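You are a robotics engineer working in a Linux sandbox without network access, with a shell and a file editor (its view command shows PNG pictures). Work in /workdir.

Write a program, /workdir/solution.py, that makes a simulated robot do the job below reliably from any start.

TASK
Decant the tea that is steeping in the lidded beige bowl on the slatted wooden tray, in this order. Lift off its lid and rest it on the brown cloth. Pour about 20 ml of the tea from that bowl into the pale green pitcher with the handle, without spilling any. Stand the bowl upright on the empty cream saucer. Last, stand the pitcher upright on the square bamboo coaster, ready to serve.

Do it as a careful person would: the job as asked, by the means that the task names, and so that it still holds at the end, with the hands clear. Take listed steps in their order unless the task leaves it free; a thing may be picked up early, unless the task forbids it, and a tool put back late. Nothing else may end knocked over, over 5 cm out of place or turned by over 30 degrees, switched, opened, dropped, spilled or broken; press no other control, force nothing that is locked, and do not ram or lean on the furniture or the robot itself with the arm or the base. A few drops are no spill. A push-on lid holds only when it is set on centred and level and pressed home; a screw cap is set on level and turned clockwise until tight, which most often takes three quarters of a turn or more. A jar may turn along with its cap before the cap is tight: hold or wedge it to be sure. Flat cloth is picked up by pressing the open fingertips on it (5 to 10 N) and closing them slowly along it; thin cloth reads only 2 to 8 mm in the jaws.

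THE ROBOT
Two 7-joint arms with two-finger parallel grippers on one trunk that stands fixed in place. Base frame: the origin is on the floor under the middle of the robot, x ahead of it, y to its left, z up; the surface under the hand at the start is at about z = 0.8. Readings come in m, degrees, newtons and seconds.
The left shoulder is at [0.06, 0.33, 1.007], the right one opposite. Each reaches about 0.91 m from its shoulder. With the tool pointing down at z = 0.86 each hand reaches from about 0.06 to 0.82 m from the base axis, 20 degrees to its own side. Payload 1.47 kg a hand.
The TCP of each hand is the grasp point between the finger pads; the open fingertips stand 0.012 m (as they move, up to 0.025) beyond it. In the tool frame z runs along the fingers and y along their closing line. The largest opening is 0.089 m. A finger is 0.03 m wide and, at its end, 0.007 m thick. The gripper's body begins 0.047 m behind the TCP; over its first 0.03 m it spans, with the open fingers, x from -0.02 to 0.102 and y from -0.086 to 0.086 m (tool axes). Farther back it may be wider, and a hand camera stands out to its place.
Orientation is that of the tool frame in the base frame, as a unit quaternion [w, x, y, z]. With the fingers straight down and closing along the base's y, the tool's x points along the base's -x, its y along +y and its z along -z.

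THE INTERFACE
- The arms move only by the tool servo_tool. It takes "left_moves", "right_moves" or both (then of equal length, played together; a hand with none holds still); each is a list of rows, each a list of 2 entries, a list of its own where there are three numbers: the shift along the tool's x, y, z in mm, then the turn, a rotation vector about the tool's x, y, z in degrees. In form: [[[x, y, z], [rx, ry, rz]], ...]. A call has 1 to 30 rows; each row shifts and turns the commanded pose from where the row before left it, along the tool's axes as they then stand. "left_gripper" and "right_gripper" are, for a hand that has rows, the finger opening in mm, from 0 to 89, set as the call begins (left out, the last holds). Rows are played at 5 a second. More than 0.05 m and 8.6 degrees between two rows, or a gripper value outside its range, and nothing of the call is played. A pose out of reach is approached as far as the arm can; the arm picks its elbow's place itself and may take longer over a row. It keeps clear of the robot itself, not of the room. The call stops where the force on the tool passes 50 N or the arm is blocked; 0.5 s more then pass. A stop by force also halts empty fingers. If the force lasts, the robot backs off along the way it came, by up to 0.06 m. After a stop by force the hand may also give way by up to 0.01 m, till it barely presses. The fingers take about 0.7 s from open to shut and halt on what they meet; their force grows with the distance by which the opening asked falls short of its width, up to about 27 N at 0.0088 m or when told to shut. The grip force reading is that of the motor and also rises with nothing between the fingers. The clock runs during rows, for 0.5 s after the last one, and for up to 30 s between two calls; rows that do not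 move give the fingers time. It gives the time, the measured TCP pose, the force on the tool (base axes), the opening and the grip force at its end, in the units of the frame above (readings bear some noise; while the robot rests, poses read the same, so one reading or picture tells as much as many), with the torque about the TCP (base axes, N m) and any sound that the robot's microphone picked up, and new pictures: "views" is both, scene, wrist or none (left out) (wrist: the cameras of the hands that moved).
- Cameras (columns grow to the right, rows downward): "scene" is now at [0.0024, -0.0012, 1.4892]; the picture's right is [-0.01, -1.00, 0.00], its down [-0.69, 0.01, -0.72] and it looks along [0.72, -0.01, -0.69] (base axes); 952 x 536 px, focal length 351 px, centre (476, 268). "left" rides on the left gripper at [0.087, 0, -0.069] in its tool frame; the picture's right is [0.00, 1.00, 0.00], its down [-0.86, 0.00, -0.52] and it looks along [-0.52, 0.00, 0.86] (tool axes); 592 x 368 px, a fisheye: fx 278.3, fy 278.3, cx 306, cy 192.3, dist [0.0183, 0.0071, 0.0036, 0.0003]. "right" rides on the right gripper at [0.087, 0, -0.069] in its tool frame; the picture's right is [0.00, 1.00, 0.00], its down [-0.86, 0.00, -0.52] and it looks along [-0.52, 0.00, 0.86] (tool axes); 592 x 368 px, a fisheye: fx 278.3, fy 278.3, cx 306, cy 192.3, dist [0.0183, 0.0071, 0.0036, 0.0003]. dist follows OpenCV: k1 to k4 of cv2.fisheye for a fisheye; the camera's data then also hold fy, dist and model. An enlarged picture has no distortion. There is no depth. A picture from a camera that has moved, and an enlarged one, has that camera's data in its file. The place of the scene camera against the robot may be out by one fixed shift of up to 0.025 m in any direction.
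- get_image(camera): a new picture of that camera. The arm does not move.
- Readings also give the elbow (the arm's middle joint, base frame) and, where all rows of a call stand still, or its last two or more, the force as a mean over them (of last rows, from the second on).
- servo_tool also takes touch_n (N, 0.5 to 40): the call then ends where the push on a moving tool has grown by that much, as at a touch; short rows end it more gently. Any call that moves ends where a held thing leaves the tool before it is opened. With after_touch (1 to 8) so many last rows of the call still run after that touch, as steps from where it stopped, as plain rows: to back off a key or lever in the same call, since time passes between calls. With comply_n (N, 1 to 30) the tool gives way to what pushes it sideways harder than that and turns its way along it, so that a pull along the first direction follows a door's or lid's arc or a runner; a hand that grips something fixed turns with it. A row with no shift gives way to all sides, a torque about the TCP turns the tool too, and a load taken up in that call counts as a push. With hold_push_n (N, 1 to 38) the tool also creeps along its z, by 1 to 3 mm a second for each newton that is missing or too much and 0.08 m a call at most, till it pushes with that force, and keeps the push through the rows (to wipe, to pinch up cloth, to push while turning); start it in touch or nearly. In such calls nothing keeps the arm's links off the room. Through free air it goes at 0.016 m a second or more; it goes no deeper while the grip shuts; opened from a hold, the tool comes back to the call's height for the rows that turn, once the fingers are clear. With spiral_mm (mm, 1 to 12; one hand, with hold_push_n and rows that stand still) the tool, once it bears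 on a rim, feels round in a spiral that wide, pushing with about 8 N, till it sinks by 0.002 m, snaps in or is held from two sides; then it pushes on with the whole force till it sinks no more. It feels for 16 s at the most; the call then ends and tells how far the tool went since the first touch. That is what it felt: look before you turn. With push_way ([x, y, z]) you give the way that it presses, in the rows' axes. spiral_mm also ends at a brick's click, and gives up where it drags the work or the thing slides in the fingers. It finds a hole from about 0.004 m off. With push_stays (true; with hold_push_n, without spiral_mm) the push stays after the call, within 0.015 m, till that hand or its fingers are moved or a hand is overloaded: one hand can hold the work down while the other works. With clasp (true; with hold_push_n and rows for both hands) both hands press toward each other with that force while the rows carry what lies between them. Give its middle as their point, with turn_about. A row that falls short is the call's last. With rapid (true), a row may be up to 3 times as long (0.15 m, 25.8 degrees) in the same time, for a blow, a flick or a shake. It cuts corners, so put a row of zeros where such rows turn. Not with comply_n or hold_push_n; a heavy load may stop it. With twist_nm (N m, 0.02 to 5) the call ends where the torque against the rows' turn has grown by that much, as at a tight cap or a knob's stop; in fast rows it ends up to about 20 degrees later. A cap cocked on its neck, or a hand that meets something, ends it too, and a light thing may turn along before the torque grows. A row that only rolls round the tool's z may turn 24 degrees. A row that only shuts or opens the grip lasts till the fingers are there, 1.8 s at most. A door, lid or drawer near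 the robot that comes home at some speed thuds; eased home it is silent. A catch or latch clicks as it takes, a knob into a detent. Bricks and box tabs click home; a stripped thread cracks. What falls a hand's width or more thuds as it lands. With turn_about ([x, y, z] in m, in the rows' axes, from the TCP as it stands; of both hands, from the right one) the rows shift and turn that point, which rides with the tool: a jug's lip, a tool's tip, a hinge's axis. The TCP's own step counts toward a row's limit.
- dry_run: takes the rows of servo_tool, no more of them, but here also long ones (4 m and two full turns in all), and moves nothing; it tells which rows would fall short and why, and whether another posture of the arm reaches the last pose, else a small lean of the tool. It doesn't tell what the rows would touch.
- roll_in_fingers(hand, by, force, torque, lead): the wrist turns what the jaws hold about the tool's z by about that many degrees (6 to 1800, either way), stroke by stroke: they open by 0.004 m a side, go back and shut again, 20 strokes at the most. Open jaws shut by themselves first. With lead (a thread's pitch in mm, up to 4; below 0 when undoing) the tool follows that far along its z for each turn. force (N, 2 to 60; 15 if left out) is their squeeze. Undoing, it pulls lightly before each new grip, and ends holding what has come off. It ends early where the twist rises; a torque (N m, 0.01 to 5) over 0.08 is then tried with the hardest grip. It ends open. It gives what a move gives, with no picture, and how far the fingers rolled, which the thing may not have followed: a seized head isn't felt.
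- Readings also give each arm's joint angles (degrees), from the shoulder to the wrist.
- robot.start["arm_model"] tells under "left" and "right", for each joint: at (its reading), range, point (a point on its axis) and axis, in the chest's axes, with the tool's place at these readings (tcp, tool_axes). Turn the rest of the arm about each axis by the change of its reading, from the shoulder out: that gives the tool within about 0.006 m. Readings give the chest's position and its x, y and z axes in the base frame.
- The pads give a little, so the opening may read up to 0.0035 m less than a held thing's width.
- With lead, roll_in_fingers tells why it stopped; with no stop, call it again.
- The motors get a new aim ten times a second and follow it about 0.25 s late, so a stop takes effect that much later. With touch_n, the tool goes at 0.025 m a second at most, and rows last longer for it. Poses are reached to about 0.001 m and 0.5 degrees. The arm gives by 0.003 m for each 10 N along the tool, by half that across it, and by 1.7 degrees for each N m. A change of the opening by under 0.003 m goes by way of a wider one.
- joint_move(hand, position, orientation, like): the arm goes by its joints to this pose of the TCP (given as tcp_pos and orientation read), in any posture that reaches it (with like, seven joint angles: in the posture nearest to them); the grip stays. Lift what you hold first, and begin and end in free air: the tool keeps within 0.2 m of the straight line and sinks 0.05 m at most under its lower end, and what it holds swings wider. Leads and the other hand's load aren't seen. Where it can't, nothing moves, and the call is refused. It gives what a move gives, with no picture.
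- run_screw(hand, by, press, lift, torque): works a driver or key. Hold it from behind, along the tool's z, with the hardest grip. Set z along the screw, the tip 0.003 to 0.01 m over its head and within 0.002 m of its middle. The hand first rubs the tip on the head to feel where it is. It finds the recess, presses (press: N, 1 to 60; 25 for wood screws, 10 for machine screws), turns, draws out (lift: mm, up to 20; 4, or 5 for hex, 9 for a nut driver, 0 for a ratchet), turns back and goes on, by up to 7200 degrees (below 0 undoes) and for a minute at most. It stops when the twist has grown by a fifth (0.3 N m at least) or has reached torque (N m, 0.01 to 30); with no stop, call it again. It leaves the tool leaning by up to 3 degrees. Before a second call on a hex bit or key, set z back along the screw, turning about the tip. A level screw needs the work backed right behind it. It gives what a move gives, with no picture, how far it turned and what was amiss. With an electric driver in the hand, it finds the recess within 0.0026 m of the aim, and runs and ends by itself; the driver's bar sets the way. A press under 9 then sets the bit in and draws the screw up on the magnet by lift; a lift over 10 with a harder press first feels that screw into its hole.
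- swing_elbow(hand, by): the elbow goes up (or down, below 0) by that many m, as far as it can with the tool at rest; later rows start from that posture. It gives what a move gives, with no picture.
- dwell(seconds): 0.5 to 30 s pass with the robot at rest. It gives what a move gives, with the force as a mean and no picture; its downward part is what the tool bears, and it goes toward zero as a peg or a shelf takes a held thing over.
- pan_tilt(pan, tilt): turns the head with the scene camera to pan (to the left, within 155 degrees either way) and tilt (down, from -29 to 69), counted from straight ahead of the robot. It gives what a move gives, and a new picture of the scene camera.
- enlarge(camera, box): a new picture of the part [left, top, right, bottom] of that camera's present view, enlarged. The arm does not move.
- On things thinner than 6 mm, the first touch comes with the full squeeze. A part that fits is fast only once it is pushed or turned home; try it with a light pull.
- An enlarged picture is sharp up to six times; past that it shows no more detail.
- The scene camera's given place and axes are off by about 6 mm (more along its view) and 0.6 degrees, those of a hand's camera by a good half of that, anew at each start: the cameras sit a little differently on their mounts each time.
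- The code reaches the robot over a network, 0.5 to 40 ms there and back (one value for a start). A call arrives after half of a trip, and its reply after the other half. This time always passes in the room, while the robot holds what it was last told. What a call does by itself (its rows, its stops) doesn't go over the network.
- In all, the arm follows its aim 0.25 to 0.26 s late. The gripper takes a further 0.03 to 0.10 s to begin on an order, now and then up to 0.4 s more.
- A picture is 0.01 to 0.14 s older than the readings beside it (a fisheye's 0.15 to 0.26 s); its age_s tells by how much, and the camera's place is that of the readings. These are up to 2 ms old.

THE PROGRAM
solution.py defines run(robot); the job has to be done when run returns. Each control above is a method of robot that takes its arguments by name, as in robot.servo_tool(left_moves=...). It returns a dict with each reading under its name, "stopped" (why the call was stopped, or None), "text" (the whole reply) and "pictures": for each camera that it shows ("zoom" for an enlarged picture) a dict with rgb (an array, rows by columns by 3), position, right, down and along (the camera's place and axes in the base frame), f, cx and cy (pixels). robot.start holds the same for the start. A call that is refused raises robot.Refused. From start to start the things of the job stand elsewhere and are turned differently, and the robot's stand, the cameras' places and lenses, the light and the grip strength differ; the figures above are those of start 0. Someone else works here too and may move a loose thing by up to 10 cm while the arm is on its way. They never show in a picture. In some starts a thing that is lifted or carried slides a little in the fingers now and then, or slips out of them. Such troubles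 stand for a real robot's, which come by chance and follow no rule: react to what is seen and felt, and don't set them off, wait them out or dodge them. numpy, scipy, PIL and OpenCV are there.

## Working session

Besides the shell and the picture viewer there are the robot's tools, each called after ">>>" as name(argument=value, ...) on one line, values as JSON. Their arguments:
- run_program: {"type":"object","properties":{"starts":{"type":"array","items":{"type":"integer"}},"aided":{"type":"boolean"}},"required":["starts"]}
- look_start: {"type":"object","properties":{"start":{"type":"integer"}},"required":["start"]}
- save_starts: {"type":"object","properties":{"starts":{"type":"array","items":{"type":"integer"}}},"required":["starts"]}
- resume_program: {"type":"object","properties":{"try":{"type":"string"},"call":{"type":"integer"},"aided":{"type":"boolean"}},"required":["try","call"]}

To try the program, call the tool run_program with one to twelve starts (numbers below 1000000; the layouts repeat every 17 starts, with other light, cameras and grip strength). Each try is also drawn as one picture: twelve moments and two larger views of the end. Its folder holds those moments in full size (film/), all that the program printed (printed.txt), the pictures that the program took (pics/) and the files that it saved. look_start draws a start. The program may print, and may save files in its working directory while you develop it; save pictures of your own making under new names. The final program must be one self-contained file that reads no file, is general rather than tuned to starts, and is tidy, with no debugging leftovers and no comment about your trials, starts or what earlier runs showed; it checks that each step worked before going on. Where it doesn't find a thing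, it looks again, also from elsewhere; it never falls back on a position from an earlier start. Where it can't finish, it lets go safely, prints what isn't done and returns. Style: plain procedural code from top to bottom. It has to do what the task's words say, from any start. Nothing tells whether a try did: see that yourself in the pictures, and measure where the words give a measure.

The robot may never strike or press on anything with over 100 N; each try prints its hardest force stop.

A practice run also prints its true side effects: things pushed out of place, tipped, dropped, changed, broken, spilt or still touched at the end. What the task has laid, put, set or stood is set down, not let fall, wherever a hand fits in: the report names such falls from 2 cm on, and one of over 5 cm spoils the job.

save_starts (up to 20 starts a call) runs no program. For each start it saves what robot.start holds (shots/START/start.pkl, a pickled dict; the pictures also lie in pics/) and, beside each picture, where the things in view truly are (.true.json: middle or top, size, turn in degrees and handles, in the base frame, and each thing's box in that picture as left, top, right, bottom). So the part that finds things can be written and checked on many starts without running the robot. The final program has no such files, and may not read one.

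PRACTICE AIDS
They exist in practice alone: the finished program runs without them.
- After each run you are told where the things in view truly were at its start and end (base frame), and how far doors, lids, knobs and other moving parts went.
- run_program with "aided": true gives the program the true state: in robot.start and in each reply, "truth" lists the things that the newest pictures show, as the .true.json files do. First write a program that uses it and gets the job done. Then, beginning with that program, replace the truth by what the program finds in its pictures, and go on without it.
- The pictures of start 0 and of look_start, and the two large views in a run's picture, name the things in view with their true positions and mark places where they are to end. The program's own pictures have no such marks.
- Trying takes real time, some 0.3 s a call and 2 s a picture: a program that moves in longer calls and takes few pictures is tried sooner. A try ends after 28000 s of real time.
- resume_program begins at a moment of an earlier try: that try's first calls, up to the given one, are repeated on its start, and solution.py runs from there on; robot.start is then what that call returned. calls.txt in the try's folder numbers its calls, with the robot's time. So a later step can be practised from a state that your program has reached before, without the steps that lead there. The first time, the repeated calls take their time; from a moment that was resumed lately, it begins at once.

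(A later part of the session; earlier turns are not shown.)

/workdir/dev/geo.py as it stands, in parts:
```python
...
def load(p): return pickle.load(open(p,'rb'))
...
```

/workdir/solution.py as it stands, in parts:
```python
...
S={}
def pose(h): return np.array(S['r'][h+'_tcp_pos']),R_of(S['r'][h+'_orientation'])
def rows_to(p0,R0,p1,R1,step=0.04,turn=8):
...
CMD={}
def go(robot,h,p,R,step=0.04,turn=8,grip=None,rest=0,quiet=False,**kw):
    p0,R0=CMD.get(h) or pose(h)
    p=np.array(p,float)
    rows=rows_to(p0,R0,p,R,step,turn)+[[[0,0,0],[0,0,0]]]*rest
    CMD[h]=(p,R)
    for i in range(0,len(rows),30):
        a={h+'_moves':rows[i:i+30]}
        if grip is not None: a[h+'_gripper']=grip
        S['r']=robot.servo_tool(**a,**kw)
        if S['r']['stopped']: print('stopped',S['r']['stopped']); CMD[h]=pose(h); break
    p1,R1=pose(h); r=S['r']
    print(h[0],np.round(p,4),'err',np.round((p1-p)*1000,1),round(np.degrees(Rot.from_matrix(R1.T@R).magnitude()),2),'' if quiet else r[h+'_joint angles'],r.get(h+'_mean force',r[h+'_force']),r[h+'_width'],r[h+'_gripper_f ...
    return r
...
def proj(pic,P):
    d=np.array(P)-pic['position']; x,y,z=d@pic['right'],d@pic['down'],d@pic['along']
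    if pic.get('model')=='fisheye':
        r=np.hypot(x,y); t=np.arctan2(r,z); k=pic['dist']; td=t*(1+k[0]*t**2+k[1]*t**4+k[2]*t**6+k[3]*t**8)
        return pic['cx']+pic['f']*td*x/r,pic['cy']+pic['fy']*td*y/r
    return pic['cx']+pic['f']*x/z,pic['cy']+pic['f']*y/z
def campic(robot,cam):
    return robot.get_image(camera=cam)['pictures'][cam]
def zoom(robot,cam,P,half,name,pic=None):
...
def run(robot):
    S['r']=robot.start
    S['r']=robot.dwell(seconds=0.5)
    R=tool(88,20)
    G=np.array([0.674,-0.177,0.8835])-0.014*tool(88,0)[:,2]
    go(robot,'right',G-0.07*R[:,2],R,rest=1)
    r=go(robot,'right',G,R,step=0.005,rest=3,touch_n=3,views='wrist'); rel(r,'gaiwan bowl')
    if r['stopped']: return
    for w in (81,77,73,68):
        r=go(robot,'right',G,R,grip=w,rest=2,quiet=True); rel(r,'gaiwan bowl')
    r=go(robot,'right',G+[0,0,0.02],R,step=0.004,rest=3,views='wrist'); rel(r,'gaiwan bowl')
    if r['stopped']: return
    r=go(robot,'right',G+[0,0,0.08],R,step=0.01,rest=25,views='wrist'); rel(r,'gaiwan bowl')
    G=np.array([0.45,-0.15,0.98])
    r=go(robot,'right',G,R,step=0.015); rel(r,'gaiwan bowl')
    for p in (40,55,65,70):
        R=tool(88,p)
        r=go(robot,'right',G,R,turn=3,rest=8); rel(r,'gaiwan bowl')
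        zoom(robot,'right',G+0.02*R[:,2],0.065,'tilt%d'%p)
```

```bash
cd /workdir; cat > dev/kin.py <<'E'
import numpy as np,pickle,json
from scipy.spatial.transform import Rotation as Rot
from scipy.optimize import least_squares
M=pickle.load(open('shots/0/start.pkl','rb'))['arm_model']; CH=np.array([0,0,1.0068])
def tool(yaw,pitch):
    a,p=np.radians(yaw),np.radians(pitch)
    z=np.array([np.cos(a)*np.cos(p),np.sin(a)*np.cos(p),-np.sin(p)])
    x=np.array([np.cos(a)*np.sin(p),np.sin(a)*np.sin(p),np.cos(p)])
    return np.column_stack([x,np.cross(z,x),z])
def fk(h,q):
    m=M[h]; R=np.eye(3); t=np.zeros(3); pts=[]
    for i in range(7):
        a=np.array(m['axis'][i]); a/=np.linalg.norm(a); p=np.array(m['point'][i])
        pts.append(R@p+t+CH)
        Ri=Rot.from_rotvec(a*np.radians(q[i]-m['at'][i])).as_matrix()
        t=t+R@(p-Ri@p); R=R@Ri
    return R@np.array(m['tcp'])+t+CH,R@np.array(m['tool_axes']).T,pts
def ik(h,p,R,q0,j3=-10):
    rg=np.array(M[h]['range'])
    def res(q):
        a,b,_=fk(h,q); return np.r_[(a-p)*1000,Rot.from_matrix(b@R.T).as_rotvec()*200,(q[2]-j3)*0.01,(q-q0)*0.001]
    s=least_squares(res,np.clip(q0,rg[:,0]+.1,rg[:,1]-.1),bounds=(rg[:,0],rg[:,1])); return s.x,np.linalg.norm(s.fun[:6])
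def layout(s):
    T={}
    for c in ['scene','left','right']:
        for t in json.load(open(f'shots/{s}/pics/000_{c}.true.json'))['things']: T[t['name']]=t
    return T
SH={'left':np.array([.06,.33]),'right':np.array([.06,-.33])}
def bearing(h,p): d=np.array(p[:2])-SH[h]; return np.degrees(np.arctan2(d[1],d[0])),np.linalg.norm(d)
if __name__=='__main__':
    np.set_printoptions(precision=0,suppress=True,linewidth=200)
    q0=np.array([5,38,-18,86,78,90,-125.])
    print(fk('right',[3.7, 45.7, -16.1, 85.9, 80.0, 88.4, -131.9])[0])
    for P in [(0.258,0.004),(0.267,-0.052),(0.356,0.202),(0.458,-0.267),(0.423,-0.274),(0.3,-0.3),(0.3,-0.2),(0.3,0.3),(0.444,-0.098)]:
        b,d=bearing('right',P); print(P,round(b),round(d,2))
        for off in (30,50,70,90):
            hd=b+off; u=tool(hd,0)[:,2]
            qa,ea=ik('right',np.r_[P,0.96]-0.10*u,tool(hd,20),q0); qb,eb=ik('right',np.r_[P,0.925]-0.055*u,tool(hd,70),qa)
            print('   ',off,qa,round(ea,1),qb,round(eb,1),np.round(fk('right',qa)[2][4]*1000))
    for P in [(0.806,-0.203),(0.78,-0.053),(0.756,-0.153),(0.724,-0.227)]:
        for hd in (50,60,70,88):
            qa,ea=ik('right',np.r_[P,0.886]-0.014*tool(hd,0)[:,2],tool(hd,20),q0); print(P,hd,qa,round(ea,1),np.round(fk('right',qa)[2][4]*1000))
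    for P in [(0.235,-0.218),(0.273,-0.329),(0.421,-0.574),(0.356,0.202)]:
        qa,ea=ik('right',np.r_[P,0.87],tool(90,90),np.array([20,0,0,100,0,90,-60.])); print(P,qa,round(ea,1))
E
python3 dev/kin.py
```

```text
[ 1. -0.  1.]
(0.258, 0.004) 59 0.39
    30 [  18.  -48.  -10.  177.   76.   64. -125.] 0.0 [ 57. -34.  -9. 160.  13.  39. -49.] 0.0 [ 192. -312. 1085.]
    50 [  16.  -16.  -10.  154.   65.   82. -139.] 0.0 [ 53. -26.  -9. 152.  20.  46. -78.] 0.0 [ 314. -307. 1098.]
    70 [  20.    4.  -10.  132.   56.   95. -143.] 0.0 [  51.  -16.   -9.  143.   21.   55. -100.] 0.0 [ 420. -266. 1102.]
    90 [  26.   21.  -10.  109.   48.  107. -146.] 0.0 [  51.   -8.  -10.  133.   20.   62. -118.] 0.0 [ 503. -191. 1103.]
(0.267, -0.052) 53 0.35
    30 [  -8.  -57.   -7.  181.   65.   80. -122.] 0.0 [ 48. -46.  -8. 166.  10.  44. -48.] 0.0 [ 166. -360. 1083.]
    50 [   2.  -21.  -10.  158.   59.   86. -140.] 0.0 [ 44. -35.  -9. 159.  17.  50. -78.] 0.0 [ 291. -367. 1099.]
    70 [   9.   -0.  -10.  137.   51.   96. -145.] 0.0 [  42.  -25.   -9.  150.   19.   56. -100.] 0.0 [ 401. -335. 1103.]
    90 [  17.   16.  -10.  116.   45.  107. -149.] 0.0 [  43.  -15.  -10.  140.   18.   63. -119.] 0.0 [ 492. -269. 1105.]
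(0.356, 0.202) 61 0.61
    30 [  51.   -1.  -10.  140.  107.   49. -138.] 0.0 [ 65.  10. -10. 117.  22.  38. -51.] 0.0 [ 310. -112. 1097.]
    50 [  41.   14.  -10.  121.   84.   71. -132.] 0.0 [ 61.  16. -10. 108.  27.  49. -76.] 0.0 [ 415. -112. 1092.]
    70 [  37.   33.  -10.   94.   71.   91. -129.] 0.0 [ 58.  24. -10.  95.  27.  62. -96.] 0.0 [ 518.  -75. 1089.]
    90 [  34.   60.  -10.   48.   67.  114. -120.] 0.0 [  56.   33.  -10.   79.   26.   75. -112.] 0.0 [ 603.  -11. 1080.]
(0.458, -0.267) 9 0.4
    30 [ -27.  -44.  -10.  175.   79.   60. -126.] 0.0 [  8. -31.  -9. 158.  13.  38. -49.] 0.0 [ 173. -419. 1087.]
    50 [ -32.  -14.  -10.  153.   67.   80. -138.] 0.0 [  3. -23.  -9. 150.  20.  46. -78.] 0.0 [ 254. -509. 1098.]
    70 [ -28.    6.  -10.  130.   57.   94. -142.] 0.0 [   1.  -14.   -9.  140.   22.   54. -100.] 0.0 [ 353. -564. 1101.]
    90 [ -23.   23.  -10.  107.   49.  108. -145.] 0.0 [   2.   -5.  -10.  130.   21.   62. -118.] 0.0 [ 463. -581. 1103.]
(0.423, -0.274) 9 0.37
    30 [ -40.  -53.  -10.  180.   70.   70. -122.] 0.0 [  5. -40.  -8. 163.  11.  41. -48.] 0.0 [ 135. -423. 1083.]
    50 [ -38.  -19.  -10.  157.   62.   84. -139.] 0.0 [  1. -31.  -9. 156.  19.  48. -78.] 0.0 [ 218. -515. 1098.]
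    70 [ -33.    2.  -10.  135.   54.   95. -144.] 0.0 [  -1.  -21.   -9.  146.   20.   55. -100.] 0.0 [ 319. -570. 1102.]
    90 [ -26.   18.  -10.  113.   46.  107. -147.] 0.0 [  -0.  -11.  -10.  137.   19.   62. -118.] 0.0 [ 430. -587. 1104.]
(0.3, -0.3) 7 0.24
    30 [ -95.  -54.  -11.  177.   37.  111. -139.] 0.0 [-12. -83.  -8. 178.   8.  72. -53.] 0.0 [  21. -449. 1098.]
    50 [ -68.  -27.  -11.  162.   40.  101. -146.] 0.0 [-16. -65.  -8. 171.  13.  69. -81.] 0.0 [  96. -538. 1104.]
    70 [ -52.   -9.  -11.  146.   38.  103. -152.] 0.0 [ -15.  -49.   -9.  164.   14.   68. -103.] 0.0 [ 196. -593. 1107.]
    90 [ -38.    5.  -10.  130.   34.  109. -156.] 0.0 [ -11.  -37.   -9.  156.   13.   70. -121.] 0.0 [ 307. -610. 1110.]
(0.3, -0.2) 28 0.27
    30 [ -64.  -59.  -10.  180.   45.  105. -132.] 0.0 [ 15. -71.  -8. 175.   8.  62. -50.] 0.0 [  87. -438. 1092.]
    50 [ -40.  -27.  -10.  162.   46.   96. -144.] 0.0 [ 11. -55.  -9. 168.  14.  61. -79.] 0.0 [ 193. -496. 1102.]
    70 [ -26.   -7.  -10.  144.   43.  101. -150.] 0.0 [  11.  -41.   -9.  160.   16.   63. -102.] 0.0 [ 307. -512. 1106.]
    90 [ -14.    8.  -10.  127.   37.  108. -154.] 0.0 [  13.  -30.   -9.  152.   15.   67. -120.] 0.0 [ 417. -488. 1108.]
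(0.3, 0.3) 69 0.67
    30 [  62.    9.  -10.  127.  109.   47. -135.] 0.0 [ 73.  22. -11. 101.  23.  43. -50.] 0.0 [ 297.  -18. 1095.]
    50 [  52.   23.  -10.  108.   86.   69. -128.] 0.0 [ 69.  28. -10.  90.  27.  55. -74.] 0.0 [ 401.   -5. 1088.]
    70 [  47.   44.  -10.   76.   74.   91. -122.] 0.0 [ 65.  37. -10.  74.  28.  68. -92.] 0.0 [ 498.   43. 1082.]
    90 [ 31.  82.  70.  23.   0. 101. -97.] 22.0 [  62.   52.   -9.   49.   27.   86. -107.] 0.0 [ 555.   87. 1052.]
(0.444, -0.098) 31 0.45
    30 [   6.  -33.  -10.  168.   90.   54. -132.] 0.0 [ 32. -20.  -9. 150.  16.  35. -50.] 0.0 [ 243. -346. 1092.]
    50 [  -3.   -8.  -10.  147.   72.   77. -138.] 0.0 [ 28. -13.  -9. 142.  23.  44. -78.] 0.0 [ 345. -399. 1097.]
    70 [  -2.   11.  -10.  124.   61.   93. -140.] 0.0 [  25.   -5.  -10.  132.   24.   54. -100.] 0.0 [ 456. -414. 1099.]
    90 [   1.   29.  -10.   98.   53.  108. -141.] 0.0 [  25.    3.  -10.  121.   22.   63. -117.] 0.0 [ 564. -390. 1100.]
(0.806, -0.203) 50 [   6.   45.  -10.   87.  105.   53. -127.] 0.0 [ 611. -340. 1013.]
(0.806, -0.203) 60 [   2.   50.  -10.   78.   95.   63. -122.] 0.0 [ 634. -372. 1009.]
(0.806, -0.203) 70 [  -1.   58.  -10.   64.   87.   73. -118.] 0.0 [ 663. -400. 1004.]
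(0.806, -0.203) 88 [-19.  89.  69.  23.   1.  80. -95.] 14.5 [ 699. -437.  977.]
(0.78, -0.053) 50 [  22.   43.  -10.   88.  117.   41. -130.] 0.0 [ 588. -191. 1017.]
(0.78, -0.053) 60 [  18.   47.  -10.   83.  105.   51. -125.] 0.0 [ 611. -222. 1012.]
(0.78, -0.053) 70 [  14.   52.  -10.   75.   95.   61. -121.] 0.0 [ 639. -249. 1007.]
(0.78, -0.053) 88 [   7.   72.  -10.   40.   82.   81. -110.] 0.0 [ 700. -288.  994.]
(0.756, -0.153) 50 [  12.   37.  -10.  100.  112.   50. -134.] 0.0 [ 567. -292. 1020.]
(0.756, -0.153) 60 [   8.   41.  -10.   94.  100.   59. -129.] 0.0 [ 590. -322. 1016.]
(0.756, -0.153) 70 [   5.   46.  -10.   84.   91.   68. -126.] 0.0 [ 619. -349. 1012.]
(0.756, -0.153) 88 [  -0.   63.  -10.   55.   79.   87. -118.] 0.0 [ 681. -384. 1004.]
(0.724, -0.227) 50 [   4.   32.  -10.  108.  106.   56. -136.] 0.0 [ 538. -367. 1022.]
(0.724, -0.227) 60 [   1.   36.  -10.  101.   95.   65. -133.] 0.0 [ 561. -397. 1019.]
(0.724, -0.227) 70 [  -2.   42.  -10.   91.   86.   74. -130.] 0.0 [ 591. -422. 1016.]
(0.724, -0.227) 88 [  -7.   57.  -10.   65.   75.   92. -124.] 0.0 [ 653. -456. 1011.]
(0.235, -0.218) [ 41. -53. -10. 174.  -9.  60. -50.] 0.0
(0.273, -0.329) [  9. -52. -10. 173.  -9.  59. -83.] 0.0
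(0.421, -0.574) [ -24.    1.  -10.  133.    0.   46. -124.] 0.0
(0.356, 0.202) [ 68.  32. -10.  89.   6.  59. -33.] 0.0
```

```bash
cd /workdir; cat > dev/aided1.py <<'E'
import numpy as np, cv2, pickle
from scipy.spatial.transform import Rotation as Rot, Slerp
UP=np.array([0,0,1.])
SH={'left':np.array([.06,.33]),'right':np.array([.06,-.33])}
def tool(yaw,pitch):
    a,p=np.radians(yaw),np.radians(pitch)
    z=np.array([np.cos(a)*np.cos(p),np.sin(a)*np.cos(p),-np.sin(p)])
    x=np.array([np.cos(a)*np.sin(p),np.sin(a)*np.sin(p),np.cos(p)])
    return np.column_stack([x,np.cross(z,x),z])
def way(y): return tool(y,0)[:,2]
def bearing(h,p): d=np.array(p[:2])-SH[h]; return np.degrees(np.arctan2(d[1],d[0]))
def dist(h,p): return np.linalg.norm(np.array(p[:2])-SH[h])
S={'T':{},'n':0,'held':None}; CMD={}
NAMES=['gaiwan lid','tea cloth','gaiwan bowl','tea pitcher','gaiwan saucer','bamboo coaster']
def pose(h):
    q=S['r'][h+'_orientation']; return np.array(S['r'][h+'_tcp_pos']),Rot.from_quat([q[1],q[2],q[3],q[0]]).as_matrix()
def note(r):
    if 'clock' in r: S['r']=r
    for t in r.get('truth',[]):
        n=t['name']
        if n not in NAMES: continue
        o=S['T'].get(n); S['T'][n]=t
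        if S['held'] and S['held'][1]==n:
            p,R=pose(S['held'][0]); print('      held',n,np.round(R.T@(t['centre']-p)*1000),t['tilt'],t['yaw'])
        elif o and np.linalg.norm(np.subtract(o['centre'],t['centre']))>0.0025: print('   !!! MOVED',n,o['centre'],t['centre'],o.get('yaw'),t.get('yaw'),t.get('tilt'))
    return r
def T(n): return np.array(S['T'][n]['centre'])
def play(robot,h,poses,grip=None,tag='',**kw):
    rows=[]; p0,R0=CMD[h]
    for p,R in poses:
        rows.append([(R0.T@(p-p0)*1000).tolist(),np.degrees(Rot.from_matrix(R0.T@R).as_rotvec()).tolist()]); p0,R0=p,R
    CMD[h]=(p0,R0)
    for i in range(0,len(rows),30):
        a={h+'_moves':rows[i:i+30]}
        if grip is not None: a[h+'_gripper']=grip
        r=robot.servo_tool(**a,**kw); S['r']=r
        p1,R1=pose(h)
        print('%.1f'%r['clock'],tag,h[0],np.round(p0,3),'err',np.round((p1-p0)*1000,1),round(np.degrees(Rot.from_matrix(R1.T@R0).magnitude()),1),np.round(r[h+'_joint angles']).astype(int).tolist(),r.get(h+'_mean force',r[h+'_force']),r[h+'_width'],r[h+'_gripper_force'],[ (k,r[k]) for k in r if 'sound' in k or 'hear' in k] or '')
        note(r)
        if r['stopped']: print('   STOP',r['stopped'][:110]); CMD[h]=pose(h); break
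    return r
def move(robot,h,p,R,speed=0.15,spin=35,rest=0,ease=True,**kw):
    p0,R0=CMD[h]; p=np.array(p,float); rv=Rot.from_matrix(R0.T@R).as_rotvec()
    n=int(np.ceil(5*max(np.linalg.norm(p-p0)/speed,np.degrees(np.linalg.norm(rv))/spin,0.2)))
    w=np.r_[.33,.67,np.ones(n-1),.67,.33] if ease and n>2 else np.ones(n)
    s=np.r_[np.cumsum(w)/w.sum(),np.ones(rest)]
    return play(robot,h,[(p0+k*(p-p0),R0@Rot.from_rotvec(k*rv).as_matrix()) for k in s],**kw)
def proj(pic,P):
    d=np.array(P)-pic['position']; x,y,z=d@pic['right'],d@pic['down'],d@pic['along']
    if pic.get('model')=='fisheye':
        r=np.hypot(x,y); t=np.arctan2(r,z); k=pic['dist']; td=t*(1+k[0]*t**2+k[1]*t**4+k[2]*t**6+k[3]*t**8)
        return pic['cx']+pic['f']*td*x/r,pic['cy']+pic['fy']*td*y/r
    return pic['cx']+pic['f']*x/z,pic['cy']+pic['f']*y/z
def snap(robot,cam,name,box=None):
    if box is None: z=note(robot.get_image(camera=cam))['pictures'][cam]
    else: z=note(robot.enlarge(camera=cam,box=box))['pictures']['zoom']
    z=dict(z,cam=cam,read={k:v for k,v in S['r'].items() if k not in('pictures','text','truth')},truth=dict(S['T']))
    S['n']+=1; pickle.dump(z,open('%02d_%s.pkl'%(S['n'],name),'wb')); return z
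def zoom(robot,cam,pic,P,half,name):
    u,v=proj(pic,P); w=half*pic['f']/np.linalg.norm(np.array(P)-pic['position']); H,W=pic['rgb'].shape[:2]
    return snap(robot,cam,name,[int(max(0,u-w)),int(max(0,v-w)),int(min(W,u+w)),int(min(H,v+w))])
def park_pose(h): return np.array([0.47,0.36 if h=='left' else -0.40,1.22]),tool(0,45)
def look(robot,h,P,yaw,pitch,d,name,lead=0.0,**kw):
    R=tool(yaw,pitch); cam=R@[0.087,0,-0.069]; al=R@[-0.52,0,0.856]
    move(robot,h,P-d*al-cam-lead*way(yaw),R,rest=1,tag=name,**kw); return snap(robot,h,name)
def paxis():
    t=S['T']['tea pitcher']; return np.r_[(np.array(t['centre'])-0.013*way(t['yaw']))[:2],0.874],t['yaw']
def run(robot):
    note(robot.start)
    for h in ('right','left'):
        p,R=park_pose(h); x,y,z,w=Rot.from_matrix(R).as_quat()
        r=note(robot.joint_move(hand=h,position=p.tolist(),orientation=[w,x,y,z],like=[0,-30,0,110,0,20,0])); CMD[h]=(p,R)
        print(r['clock'],h,r[h+'_joint angles'],np.round((pose(h)[0]-p)*1000,1),r['stopped'])
    r=note(robot.pan_tilt(pan=0,tilt=52))
    snap(robot,'scene','scene')
    for h in ('right','left'):
        snap(robot,h,'park_'+h); snap(robot,h,'fingers_'+h,[106,100,506,368])
    # lid
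    h=min(SH,key=lambda h:max(dist(h,T('gaiwan bowl')),dist(h,T('tea cloth'))))
    for i in range(3):
        K=T('gaiwan lid')+[0,0,0.012]; yaw=bearing(h,K); R=tool(yaw,55)
        move(robot,h,K+[0,0,0.075]-0.01*way(yaw),R,rest=1,tag='overlid'); snap(robot,h,'overlid')
        if np.linalg.norm(T('gaiwan lid')+[0,0,0.012]-K)>0.003: continue
        G=K+[0,0,0.021]+0.002*way(yaw)
        move(robot,h,G,R,speed=0.05,grip=42,rest=1,tag='atlid',touch_n=4); snap(robot,h,'atlid')
        if np.linalg.norm(T('gaiwan lid')+[0,0,0.012]-K)<0.003: break
        move(robot,h,K+[0,0,0.075],R,grip=89)
    S['held']=(h,'gaiwan lid')
    move(robot,h,G,R,grip=0,rest=3,tag='shut')
    r=move(robot,h,G+[0,0,0.04],R,speed=0.05,rest=1,tag='lift'); snap(robot,h,'lidheld')
    if r['stopped']: return
    C=T('tea cloth'); yaw=bearing(h,C); R=tool(yaw,55); C=C-way(yaw)*np.clip(dist(h,C)-0.78,0,0.03)
    r=move(robot,h,np.r_[C[:2],0.98]-0.02*way(yaw),R,rest=1,tag='overcloth'); snap(robot,h,'overcloth')
    if r['stopped']: snap(robot,'scene','lost'); return
    C=T('tea cloth'); C=C-way(yaw)*np.clip(dist(h,C)-0.78,0,0.03)
    r=move(robot,h,np.r_[C[:2],0.862],R,speed=0.1,rest=1,tag='atcloth'); snap(robot,h,'atcloth')
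    if r['stopped']: snap(robot,'scene','lost'); return
    move(robot,h,np.r_[C[:2],0.835],R,speed=0.012,ease=False,touch_n=2,tag='down')
    S['held']=None
    move(robot,h,*CMD[h],grip=45,rest=2,tag='open')
    move(robot,h,CMD[h][0]+[0,0,0.12]-0.02*way(yaw),R,rest=1,tag='up'); snap(robot,h,'liddone')
    move(robot,h,*park_pose(h),grip=89,speed=0.2,tag='park') if h=='left' else move(robot,h,[0.55,-0.05,1.05],tool(40,55),grip=89,speed=0.2)
    # bowl
    h='right'
    for i in range(3):
        B=np.r_[T('gaiwan bowl')[:2],0.9055]
        look(robot,h,B,55,50,0.23,'overbowl')
        yaw=84; R=tool(yaw,22); G=np.r_[T('gaiwan bowl')[:2],0.884]-0.0145*way(yaw)
        move(robot,h,G-0.09*R[:,2]+[0,0,0.05],R,tag='above')
        move(robot,h,G-0.06*R[:,2],R,rest=1,tag='before'); snap(robot,h,'beforebowl')
        if np.linalg.norm(T('gaiwan bowl')[:2]-B[:2])>0.003: move(robot,h,G-0.09*R[:,2]+[0,0,0.08],R); continue
        r=move(robot,h,G,R,speed=0.025,ease=False,rest=2,touch_n=3,tag='atbowl'); pic=snap(robot,h,'atbowl'); snap(robot,h,'atbowlz',[156,100,456,368])
        if np.linalg.norm(T('gaiwan bowl')[:2]-B[:2])<0.003 and not r['stopped']: break
        move(robot,h,G-0.09*R[:,2],R); move(robot,h,G-0.09*R[:,2]+[0,0,0.08],R)
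    S['held']=(h,'gaiwan bowl')
    move(robot,h,G,R,grip=74,rest=2,tag='shut')
    move(robot,h,G,R,grip=66,rest=2,tag='shut')
    r=move(robot,h,G+[0,0,0.075],R,speed=0.05,rest=1,tag='lift'); snap(robot,h,'bowlheld')
    if r['stopped']: snap(robot,'scene','lost'); return
    t0=S['T']['gaiwan bowl']['tilt']; p,Rm=pose(h)
    Rb=Rot.from_rotvec(Rm[:,1]*-np.radians(t0)).as_matrix(); axis=Rm.T@Rb@UP
    rim=Rm.T@(T('gaiwan bowl')-p)+0.0275*axis; fwd=np.cross(axis,[0,1,0]); lip=rim+0.046*fwd
    print('axis',axis,'rim',rim,'lip',lip)
    def at(P,yaw,tilt,pt): R=tool(yaw,22-t0+tilt); return P-R@pt,R
    for i in range(3):
        P,_=paxis(); yaw=bearing(h,P)+60
        r=move(robot,h,*at(P-0.075*way(yaw)+[0,0,0.12],yaw,0,lip),speed=0.12,rest=1,tag='nearpit'); snap(robot,h,'nearpit')
        if r['stopped']: snap(robot,'scene','lost'); return
        if np.linalg.norm(paxis()[0]-P)<0.003: break
    L=P-0.008*way(yaw)
    r=move(robot,h,*at(L+[0,0,0.045],yaw,32,lip),speed=0.08,spin=20,rest=2,tag='ready'); snap(robot,h,'ready'); pic=snap(robot,'scene','ready_s'); zoom(robot,'scene',pic,P,0.12,'ready_z')
    if r['stopped']: return
    if np.linalg.norm(paxis()[0]-P)>0.003:
        P,_=paxis(); L=P-0.008*way(yaw); move(robot,h,*at(L+[0,0,0.045],yaw,32,lip),speed=0.08,rest=2)
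    hgt=lambda t: np.interp(t,[32,45,53],[0.045,0.028,0.022])
    seq=lambda ts:[at(L+[0,0,hgt(t)],yaw,t,lip) for t in ts]
    play(robot,h,seq(np.r_[np.linspace(32,40,5),np.linspace(41,48,8)]),tag='pour'); zoom(robot,'scene',pic,P,0.12,'pour_z')
    play(robot,h,seq(np.r_[np.linspace(48.5,52.5,6),[52.5]*12]),tag='pour'); snap(robot,h,'pour')
    play(robot,h,seq(np.r_[np.linspace(52,32,8),[32]*4]),tag='back')
    r=move(robot,h,*at(P-0.075*way(yaw)+[0,0,0.12],yaw,0,lip),speed=0.08,spin=20,rest=3,tag='poured'); snap(robot,h,'poured'); snap(robot,h,'pouredz',[156,100,456,368])
    foot=rim-0.0555*axis
    for i in range(3):
        D=np.r_[T('gaiwan saucer')[:2],0.854]; yaw=bearing(h,D)+50
        r=move(robot,h,*at(D-0.11*way(yaw)+[0,0,0.075],yaw,0,foot),speed=0.12,rest=1,tag='nearsaucer'); snap(robot,h,'nearsaucer')
        if r['stopped']: snap(robot,'scene','lost'); return
        if np.linalg.norm(T('gaiwan saucer')[:2]-D[:2])<0.003: break
    move(robot,h,*at(D+[0,0,0.06],yaw,0,foot),speed=0.1,tag='oversaucer')
    move(robot,h,*at(D+[0,0,0.015],yaw,0,foot),speed=0.06,rest=1,tag='atsaucer'); snap(robot,h,'atsaucer'); pic=snap(robot,'scene','atsaucer_s')
    move(robot,h,*at(D-[0,0,0.008],yaw,0,foot),speed=0.01,ease=False,touch_n=2,tag='down')
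    S['held']=None
    p,R=CMD[h]
    move(robot,h,p,R,grip=89,rest=3,tag='open')
    move(robot,h,p-0.07*R[:,2],R,speed=0.05,rest=1,tag='back'); snap(robot,h,'bowldone')
    print(S['T']['gaiwan bowl'],S['T']['gaiwan saucer'])
    move(robot,h,p-0.09*R[:,2]+[0,0,0.1],R,tag='up')
    # pitcher
    for i in range(3):
        P,hy=paxis(); b=bearing(h,P); yaw=b+((hy-b+60)%180-60)
        R=tool(yaw,90)
        move(robot,h,P+[0,0,0.12]+0.02*way(yaw),tool(yaw,80),rest=1,tag='overpit'); pic=snap(robot,h,'overpit'); zoom(robot,h,pic,P-[0,0,0.04],0.07,'overpitz')
        if np.linalg.norm(paxis()[0]-P)>0.003: continue
        move(robot,h,P+[0,0,0.03],R,speed=0.1,rest=1,tag='beforepit'); snap(robot,h,'beforepit')
        if np.linalg.norm(paxis()[0]-P)>0.003: continue
        G=P-[0,0,0.014]
        move(robot,h,G,R,speed=0.025,ease=False,touch_n=3,rest=1,tag='atpit'); snap(robot,h,'atpit')
        if np.linalg.norm(paxis()[0]-P)<0.003: break
        move(robot,h,P+[0,0,0.1],R)
    S['held']=(h,'tea pitcher')
    move(robot,h,G,R,grip=60,rest=3,tag='shut')
    r=move(robot,h,G+[0,0,0.04],R,speed=0.05,rest=1,tag='lift'); snap(robot,h,'pitheld')
    if r['stopped']: snap(robot,'scene','lost'); return
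    for i in range(3):
        C=T('bamboo coaster'); y2=bearing(h,C)+np.clip(yaw-b,0,90); R=tool(y2,90)
        r=move(robot,h,np.r_[C[:2],0.90],R,speed=0.12,rest=1,tag='overcoaster'); snap(robot,h,'overcoaster')
        if r['stopped']: snap(robot,'scene','lost'); return
        if np.linalg.norm(T('bamboo coaster')-C)<0.003: break
    snap(robot,'scene','overcoaster_s')
    move(robot,h,np.r_[C[:2],0.878],R,speed=0.05,tag='atcoaster')
    move(robot,h,np.r_[C[:2],0.855],R,speed=0.01,ease=False,touch_n=2,tag='down')
    S['held']=None
    p,R=CMD[h]
    move(robot,h,p,R,grip=89,rest=3,tag='open')
    move(robot,h,p+[0,0,0.1],R,speed=0.08,rest=1,tag='up'); snap(robot,h,'pitdone')
    move(robot,h,*park_pose(h),tag='park'); snap(robot,'scene','end')
    for n in NAMES: print(S['T'][n])
E
cp dev/aided1.py solution.py
```

```text
(no output)
```

>>> run_program(starts=[5], aided=true)

```text
start 5: the program ran to its end; ended at 118 s after 81 calls; force stops 0; side effects: none; picture: runs/009_start5/film.png
truly, at the start (base frame, m): gaiwan lid middle [0.674, -0.177, 0.909], turned -90.0 degrees; tea cloth middle [0.563, 0.282, 0.803]; gaiwan bowl middle [0.674, -0.177, 0.878], turned -90.0 degrees; tea pitcher middle [0.458, -0.267, 0.837], turned 177.0 degrees; gaiwan saucer middle [0.756, -0.153, 0.857], turned -90.0 degrees; bamboo coaster middle [0.273, -0.329, 0.804], turned -156.0 degrees; tea cup middle [0.61, -0.005, 0.866], turned -90.0 degrees; fifth tassel lock tip middle [0.538, -0.191, 0.84], turned to 0.0 degrees (shut -80.0, open 80.0); fourth tassel lock tip middle [0.538, -0.184, 0.842], turned to 0.0 degrees (shut -80.0, open 80.0); third tassel lock tip middle [0.536, -0.176, 0.842], turned to 0.1 degrees (shut -80.0, open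 80.0); fifth tassel lock middle [0.568, -0.191, 0.857], turned to -0.1 degrees (shut -80.0, open 80.0); second tassel lock tip middle [0.537, -0.169, 0.843], turned to 0.1 degrees (shut -80.0, open 80.0); fourth tassel lock middle [0.568, -0.187, 0.858], turned to -0.1 degrees (shut -80.0, open 80.0); third tassel lock middle [0.568, -0.182, 0.858], turned to -0.1 degrees (shut -80.0, open 80.0); first tassel lock tip middle [0.535, -0.161, 0.841], turned to 1.1 degrees (shut -80.0, open 80.0); second tassel lock middle [0.569, -0.178, 0.858], turned to -0.1 degrees (shut -80.0, open 80.0)
truly, at the end (base frame, m): gaiwan lid middle [0.555, 0.272, 0.816], turned -53.0 degrees; tea cloth middle [0.563, 0.282, 0.803]; gaiwan bowl middle [0.756, -0.152, 0.882], turned -110.0 degrees; tea pitcher middle [0.259, -0.329, 0.841], turned -180.0 degrees; gaiwan saucer middle [0.756, -0.153, 0.857], turned -90.0 degrees; bamboo coaster middle [0.273, -0.329, 0.804], turned -156.0 degrees; fifth tassel lock middle [0.568, -0.191, 0.857], turned to -0.3 degrees (shut -80.0, open 80.0); tea scale tare button middle [0.502, 0.515, 0.819], slid to -0.0 (shut 0.0, open 0.002); fourth tassel lock middle [0.568, -0.187, 0.858], turned to -0.3 degrees (shut -80.0, open 80.0); third tassel lock middle [0.568, -0.182, 0.858], turned to -0.3 degrees (shut -80.0, open 80.0); tea spoon middle [0.56, 0.43, 0.807], turned -4.0 degrees; second tassel lock middle [0.569, -0.178, 0.858], turned to -0.3 degrees (shut -80.0, open 80.0); tassel middle [0.595, -0.189, 0.858], turned to 0.1 degrees (shut -70.0, open 70.0); fifth tassel lock tip middle [0.538, -0.191, 0.841], turned to -0.0 degrees (shut -80.0, open 80.0); first tassel lock middle [0.569, -0.173, 0.857], turned to -0.3 degrees (shut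 -80.0, open 80.0); fourth tassel lock tip middle [0.538, -0.184, 0.842], turned to -0.0 degrees (shut -80.0, open 80.0)
truly, parts that move: fifth tassel lock tip turns from -80 (shut) to 80 (open) degrees: 0 at the start, 0 to 0 on the way, -0 at the end; fourth tassel lock tip turns from -80 (shut) to 80 (open) degrees: 0 at the start, 0 to 0 on the way, -0 at the end; third tassel lock tip turns from -80 (shut) to 80 (open) degrees: 0.1 at the start, 0.1 to 0.2 on the way, 0.2 at the end; fifth tassel lock turns from -80 (shut) to 80 (open) degrees: -0.1 at the start, -0.3 to -0.1 on the way, -0.3 at the end; second tassel lock tip turns from -80 (shut) to 80 (open) degrees: 0.1 at the start, 0.1 to 0.2 on the way, 0.2 at the end; fourth tassel lock turns from -80 (shut) to 80 (open) degrees: -0.1 at the start, -0.3 to -0.1 on the way, -0.3 at the end; third tassel lock turns from -80 (shut) to 80 (open) degrees: -0.1 at the start, -0.3 to -0.1 on the way, -0.3 at the end; first tassel lock tip turns from -80 (shut) to 80 (open) degrees: 1.1 at the start, 1.1 to 1.3 on the way, 1.3 at the end
6 ] err [ 1.9 -1.   0. ] 0.3 [-11, -1, 20, 137, 0, 44, 12] [0.7, 0.7, -0.4] 0.0885 0.2 
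101.0 shut r [ 0.471 -0.268  0.86 ] err [ 1.8 -0.8  1.3] 0.4 [-11, -1, 20, 137, 0, 44, 12] [0.36, 0.52, 1.39] 0.0752 22.9 
      held tea pitcher [-15.   0.  24.] 0 177.0
103.4 lift r [ 0.471 -0.268  0.9  ] err [ 0.2 -1.   0.2] 0.3 [-11, -6, 19, 134, 2, 51, 10] [-1.2, -0.5, -1.1] 0.0752 22.8 
      held tea pitcher [-15.  -0.  24.] 0 177.0
      held tea pitcher [-15.  -0.  24.] 0 177.0
106.5 overcoaster r [ 0.273 -0.329  0.9  ] err [ 0.7 -0.7  0.9] 0.5 [-8, -54, 8, 169, 7, 65, -6] [0.1, 0.2, -1.6] 0.0752 22.8 
      held tea pitcher [-15.   0.  24.] 0 180.0
      held tea pitcher [-15.   0.  24.] 0 180.0
      held tea pitcher [-15.   0.  24.] 0 180.0
108.3 atcoaster r [ 0.273 -0.329  0.878] err [ 0.3 -0.3  0.3] 0.3 [-8, -53, 9, 172, 8, 60, -7] [-0.1, 1.2, -1.6] 0.0752 22.8 
      held tea pitcher [-15.   0.  23.] 0 -180.0
110.7 down r [ 0.273 -0.329  0.855] err [ 1.   0.  10.4] 0.3 [-8, -50, 10, 173, 8, 57, -6] [0.0, 0.2, -0.1] 0.0752 23.0 
      held tea pitcher [-15.  -0.  24.] 0 -180.0
   STOP stopped in row 9 (right hand): the force on the tool changed by as much as was asked; the commanded pose now l
112.2 open r [ 0.274 -0.329  0.865] err [0.  0.1 0. ] 0.2 [-8, -51, 10, 173, 8, 57, -6] [-0.18, 0.0, -0.4] 0.089 0.1 
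115.0 up r [ 0.274 -0.329  0.965] err [-0.9 -1.2 -0.7] 0.2 [-9, -57, 7, 159, 6, 77, -6] [0.6, 0.7, -0.1] 0.089 0.1 
118.3 park r [ 0.47 -0.4   1.22] err [-0.5 -3.  -1. ] 0.1 [-8, -41, -4, 130, 8, 46, -15] [-0.1, -0.6, -0.8] 0.089 0.0 
{'name': 'gaiwan lid', 'centre': [0.555, 0.272, 0.816], 'size': [0.074, 0.074, 0.023], 'yaw': -53.0, 'tilt': 0, 'foot_top_z': [0.805, 0.828], 'handles': [[0.555, 0.272, 0.824]]}
{'name': 'tea cloth', 'centre': [0.563, 0.282, 0.803], 'corners': [[0.642, 0.364, 0.803], [0.485, 0.371, 0.804], [0.479, 0.204, 0.803], [0.637, 0.196, 0.803]], 'top_z': 0.806}
{'name': 'gaiwan bowl', 'centre': [0.756, -0.152, 0.882], 'size': [0.092, 0.092, 0.057], 'yaw': -110.0, 'tilt': 0, 'foot_top_z': [0.854, 0.911]}
{'name': 'tea pitcher', 'centre': [0.259, -0.329, 0.841], 'size': [0.109, 0.08, 0.074], 'yaw': -180.0, 'tilt': 0, 'foot_top_z': [0.804, 0.878]}
{'name': 'gaiwan saucer', 'centre': [0.756, -0.153, 0.857], 'size': [0.103, 0.103, 0.014], 'yaw': -90.0, 'tilt': 0, 'foot_top_z': [0.85, 0.864]}
{'name': 'bamboo coaster', 'centre': [0.273, -0.329, 0.804], 'size': [0.085, 0.085, 0.008], 'yaw': -156.0, 'tilt': 0, 'foot_top_z': [0.8, 0.808]}
```

```bash
cd /workdir; d=$(ls -d runs/* | tail -1); echo $d; cut -c1-190 $d/printed.txt | uniq | grep -v held | head -70
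```

```text
runs/009_start5
3.4 right [1.8, -41.5, -10.3, 130.2, -0.6, 46.5, -8.6] [0.3 0.2 0.5] None
6.8 left [0.3, -42.5, -4.1, 131.7, -0.1, 45.7, -4.0] [-0.3  0.3 -0.1] None
12.0 overlid r [ 0.664 -0.179  0.996] err [ 0.5  0.4 -0.3] 0.1 [11, 8, 3, 117, -1, 20, 1] [0.4, -0.4, 0.0] 0.0889 0.0 
15.2 atlid r [ 0.676 -0.177  0.942] err [ 0.4 -0.5  0.5] 0.2 [11, 15, 3, 118, -2, 12, 2] [-0.3, 0.4, 1.0] 0.0423 0.0 
17.0 shut r [ 0.676 -0.177  0.942] err [0.4 0.  0.6] 0.3 [11, 15, 3, 118, -2, 12, 2] [0.13, 0.44, 0.05] 0.0207 23.3 
19.3 lift r [ 0.676 -0.177  0.982] err [-0.2  0.3 -0.6] 0.2 [11, 12, 3, 116, -1, 18, 1] [0.2, 0.4, -0.6] 0.0207 22.6 
23.9 overcloth r [0.543 0.257 0.98 ] err [ 0.7  2.2 -0.9] 0.3 [40, 37, 14, 79, -15, 31, 9] [0.8, -0.5, -0.2] 0.0207 22.5 
26.4 atcloth r [0.555 0.273 0.862] err [0.8 0.4 1. ] 0.3 [43, 49, 10, 77, -18, 20, 11] [-0.1, 0.4, -1.4] 0.0207 23.1 
28.6 down r [0.555 0.273 0.835] err [ 0.8  0.8 14.1] 0.3 [43, 51, 10, 77, -18, 18, 12] [1.1, 0.1, 0.5] 0.0207 23.3 
   STOP stopped in row 8 (right hand): the force on the tool changed by as much as was asked; the commanded pose now l
30.2 open r [0.556 0.273 0.849] err [0.  0.  0.1] 0.0 [43, 51, 10, 77, -18, 18, 12] [0.09, 0.07, 0.17] 0.0453 0.1 
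32.5 up r [0.543 0.258 0.969] err [-0.  -0.5  1.6] 0.4 [40, 37, 14, 80, -14, 30, 8] [0.1, 0.9, -0.4] 0.0453 0.1 
35.2  r [ 0.55 -0.05  1.05] err [ 1.4 -1.1 -0.8] 0.4 [12, -5, 15, 123, 18, 29, -25] [0.8, 0.5, 0.0] 0.0888 0.1 
38.0 overbowl r [ 0.641 -0.224  1.024] err [1.9 0.1 1.9] 0.2 [2, 6, 0, 110, 45, 47, -81] [-1.2, 0.2, 0.4] 0.0888 0.1 
40.3 above r [ 0.664 -0.274  0.968] err [ 1.2 -0.9  0.5] 0.2 [-17, 35, 1, 87, 66, 86, -123] [-0.2, -0.4, 0.2] 0.0888 0.1 
42.2 before r [ 0.667 -0.247  0.906] err [0.7 0.1 0.9] 0.3 [-15, 40, 2, 90, 67, 81, -128] [0.6, -1.6, -0.9] 0.0888 0.0 
45.6 atbowl r [ 0.672 -0.191  0.884] err [ 0.5 -0.1  0.4] 0.3 [-11, 41, 5, 91, 70, 74, -129] [0.26, 0.27, -0.08] 0.0888 0.0 
47.5 shut r [ 0.672 -0.191  0.884] err [0.4 0.6 0.3] 0.3 [-11, 41, 5, 91, 70, 74, -129] [0.08, -0.35, 0.05] 0.0764 8.7 
48.8 shut r [ 0.672 -0.191  0.884] err [0.4 0.6 0.2] 0.3 [-11, 41, 5, 91, 70, 74, -129] [-0.04, -0.24, 0.01] 0.0764 21.6 
51.8 lift r [ 0.672 -0.191  0.959] err [1.4 0.1 1.7] 0.3 [-11, 34, 5, 91, 68, 77, -122] [-0.4, -0.1, -2.4] 0.0764 20.4 
axis [ 0.94553984 -0.00211172 -0.32549954] rim [0.02779829 0.00042625 0.00804082] lip [0.04277127 0.00042625 0.05153565]
55.9 nearpit r [ 0.42  -0.396  0.97 ] err [2.3 0.4 0.1] 0.5 [-34, 0, -12, 136, 59, 92, -141] [0.2, 0.0, -0.9] 0.0764 21.7 
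59.3 ready r [ 0.444 -0.336  0.932] err [ 2.1 -1.1  0.4] 0.2 [-24, -14, 4, 143, 47, 60, -117] [0.07, -0.24, -1.49] 0.0764 21.8 
62.5 pour r [ 0.446 -0.33   0.93 ] err [ 2.  -0.2  1.2] 0.2 [-24, -16, 12, 142, 32, 55, -100] [0.7, 0.5, -1.8] 0.0764 21.6 
66.7 pour r [ 0.447 -0.328  0.932] err [ 1.8 -0.7  0.6] 0.3 [-24, -16, 14, 141, 28, 54, -95] [0.0, 0.05, -1.23] 0.0764 21.2 
69.6 back r [ 0.444 -0.336  0.932] err [ 1.8 -1.3  1.2] 0.3 [-23, -14, 3, 143, 47, 61, -117] [0.0, 0.2, -1.13] 0.0764 20.9 
73.0 poured r [ 0.42  -0.396  0.97 ] err [ 1.8 -1.2  1.2] 0.2 [-32, 0, -14, 136, 59, 92, -141] [-0.32, -0.23, -1.04] 0.0764 21.2 
77.1 nearsaucer r [ 0.701 -0.267  0.961] err [1.1 0.5 0.9] 0.3 [-13, 29, 1, 100, 82, 68, -125] [0.4, 0.6, -1.0] 0.0764 20.6 
79.5 oversaucer r [ 0.748 -0.168  0.946] err [1.5 1.5 0.2] 0.3 [-5, 37, 6, 90, 86, 57, -122] [0.3, 0.8, -1.2] 0.0764 21.3 
81.6 atsaucer r [ 0.748 -0.168  0.901] err [ 0.8  0.4 -0.1] 0.3 [-6, 41, 6, 90, 88, 57, -127] [-0.5, -0.6, -0.7] 0.0764 20.5 
84.2 down r [ 0.748 -0.168  0.878] err [0.1 1.1 7.9] 0.4 [-6, 43, 6, 90, 88, 56, -129] [0.5, -0.4, -1.7] 0.0746 22.0 
   STOP stopped in row 10 (right hand): the force on the tool changed by as much as was asked; the commanded pose now 
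85.8 open r [ 0.748 -0.167  0.886] err [ 0.   0.  -0.1] 0.1 [-6, 43, 6, 90, 88, 56, -129] [-0.26, 0.13, -0.42] 0.0885 0.0 
88.7 back r [ 0.72  -0.227  0.908] err [ 1.8 -0.8  1.8] 0.1 [-11, 36, 4, 96, 85, 62, -129] [0.4, -0.6, -0.2] 0.0885 0.1 
{'name': 'gaiwan bowl', 'centre': [0.756, -0.152, 0.882], 'size': [0.092, 0.092, 0.057], 'yaw': -110.0, 'tilt': 0, 'foot_top_z': [0.854, 0.911]} {'name': 'gaiwan saucer', 'centre': [0.756, -
90.6 up r [ 0.712 -0.244  1.015] err [ 1.5 -1.5  0.9] 0.2 [-13, 26, 3, 97, 80, 66, -118] [0.2, 0.6, 0.6] 0.0885 0.1 
94.5 overpit r [ 0.491 -0.269  0.994] err [-1.   0.3  0.5] 0.5 [-12, -16, 19, 131, 4, 54, 8] [-0.9, 0.5, -0.6] 0.0885 0.0 
96.9 beforepit r [ 0.471 -0.268  0.904] err [-0.2 -1.2  0.9] 0.3 [-11, -6, 20, 134, 2, 52, 10] [0.5, 0.3, -0.4] 0.0885 0.0 
99.5 atpit r [ 0.471 -0.268  0.86 ] err [ 1.9 -1.   0. ] 0.3 [-11, -1, 20, 137, 0, 44, 12] [0.7, 0.7, -0.4] 0.0885 0.2 
101.0 shut r [ 0.471 -0.268  0.86 ] err [ 1.8 -0.8  1.3] 0.4 [-11, -1, 20, 137, 0, 44, 12] [0.36, 0.52, 1.39] 0.0752 22.9 
103.4 lift r [ 0.471 -0.268  0.9  ] err [ 0.2 -1.   0.2] 0.3 [-11, -6, 19, 134, 2, 51, 10] [-1.2, -0.5, -1.1] 0.0752 22.8 
106.5 overcoaster r [ 0.273 -0.329  0.9  ] err [ 0.7 -0.7  0.9] 0.5 [-8, -54, 8, 169, 7, 65, -6] [0.1, 0.2, -1.6] 0.0752 22.8 
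108.3 atcoaster r [ 0.273 -0.329  0.878] err [ 0.3 -0.3  0.3] 0.3 [-8, -53, 9, 172, 8, 60, -7] [-0.1, 1.2, -1.6] 0.0752 22.8 
110.7 down r [ 0.273 -0.329  0.855] err [ 1.   0.  10.4] 0.3 [-8, -50, 10, 173, 8, 57, -6] [0.0, 0.2, -0.1] 0.0752 23.0 
   STOP stopped in row 9 (right hand): the force on the tool changed by as much as was asked; the commanded pose now l
112.2 open r [ 0.274 -0.329  0.865] err [0.  0.1 0. ] 0.2 [-8, -51, 10, 173, 8, 57, -6] [-0.18, 0.0, -0.4] 0.089 0.1 
115.0 up r [ 0.274 -0.329  0.965] err [-0.9 -1.2 -0.7] 0.2 [-9, -57, 7, 159, 6, 77, -6] [0.6, 0.7, -0.1] 0.089 0.1 
118.3 park r [ 0.47 -0.4   1.22] err [-0.5 -3.  -1. ] 0.1 [-8, -41, -4, 130, 8, 46, -15] [-0.1, -0.6, -0.8] 0.089 0.0 
{'name': 'gaiwan lid', 'centre': [0.555, 0.272, 0.816], 'size': [0.074, 0.074, 0.023], 'yaw': -53.0, 'tilt': 0, 'foot_top_z': [0.805, 0.828], 'handles': [[0.555, 0.272, 0.824]]}
{'name': 'tea cloth', 'centre': [0.563, 0.282, 0.803], 'corners': [[0.642, 0.364, 0.803], [0.485, 0.371, 0.804], [0.479, 0.204, 0.803], [0.637, 0.196, 0.803]], 'top_z': 0.806}
{'name': 'gaiwan bowl', 'centre': [0.756, -0.152, 0.882], 'size': [0.092, 0.092, 0.057], 'yaw': -110.0, 'tilt': 0, 'foot_top_z': [0.854, 0.911]}
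{'name': 'tea pitcher', 'centre': [0.259, -0.329, 0.841], 'size': [0.109, 0.08, 0.074], 'yaw': -180.0, 'tilt': 0, 'foot_top_z': [0.804, 0.878]}
{'name': 'gaiwan saucer', 'centre': [0.756, -0.153, 0.857], 'size': [0.103, 0.103, 0.014], 'yaw': -90.0, 'tilt': 0, 'foot_top_z': [0.85, 0.864]}
{'name': 'bamboo coaster', 'centre': [0.273, -0.329, 0.804], 'size': [0.085, 0.085, 0.008], 'yaw': -156.0, 'tilt': 0, 'foot_top_z': [0.8, 0.808]}
```

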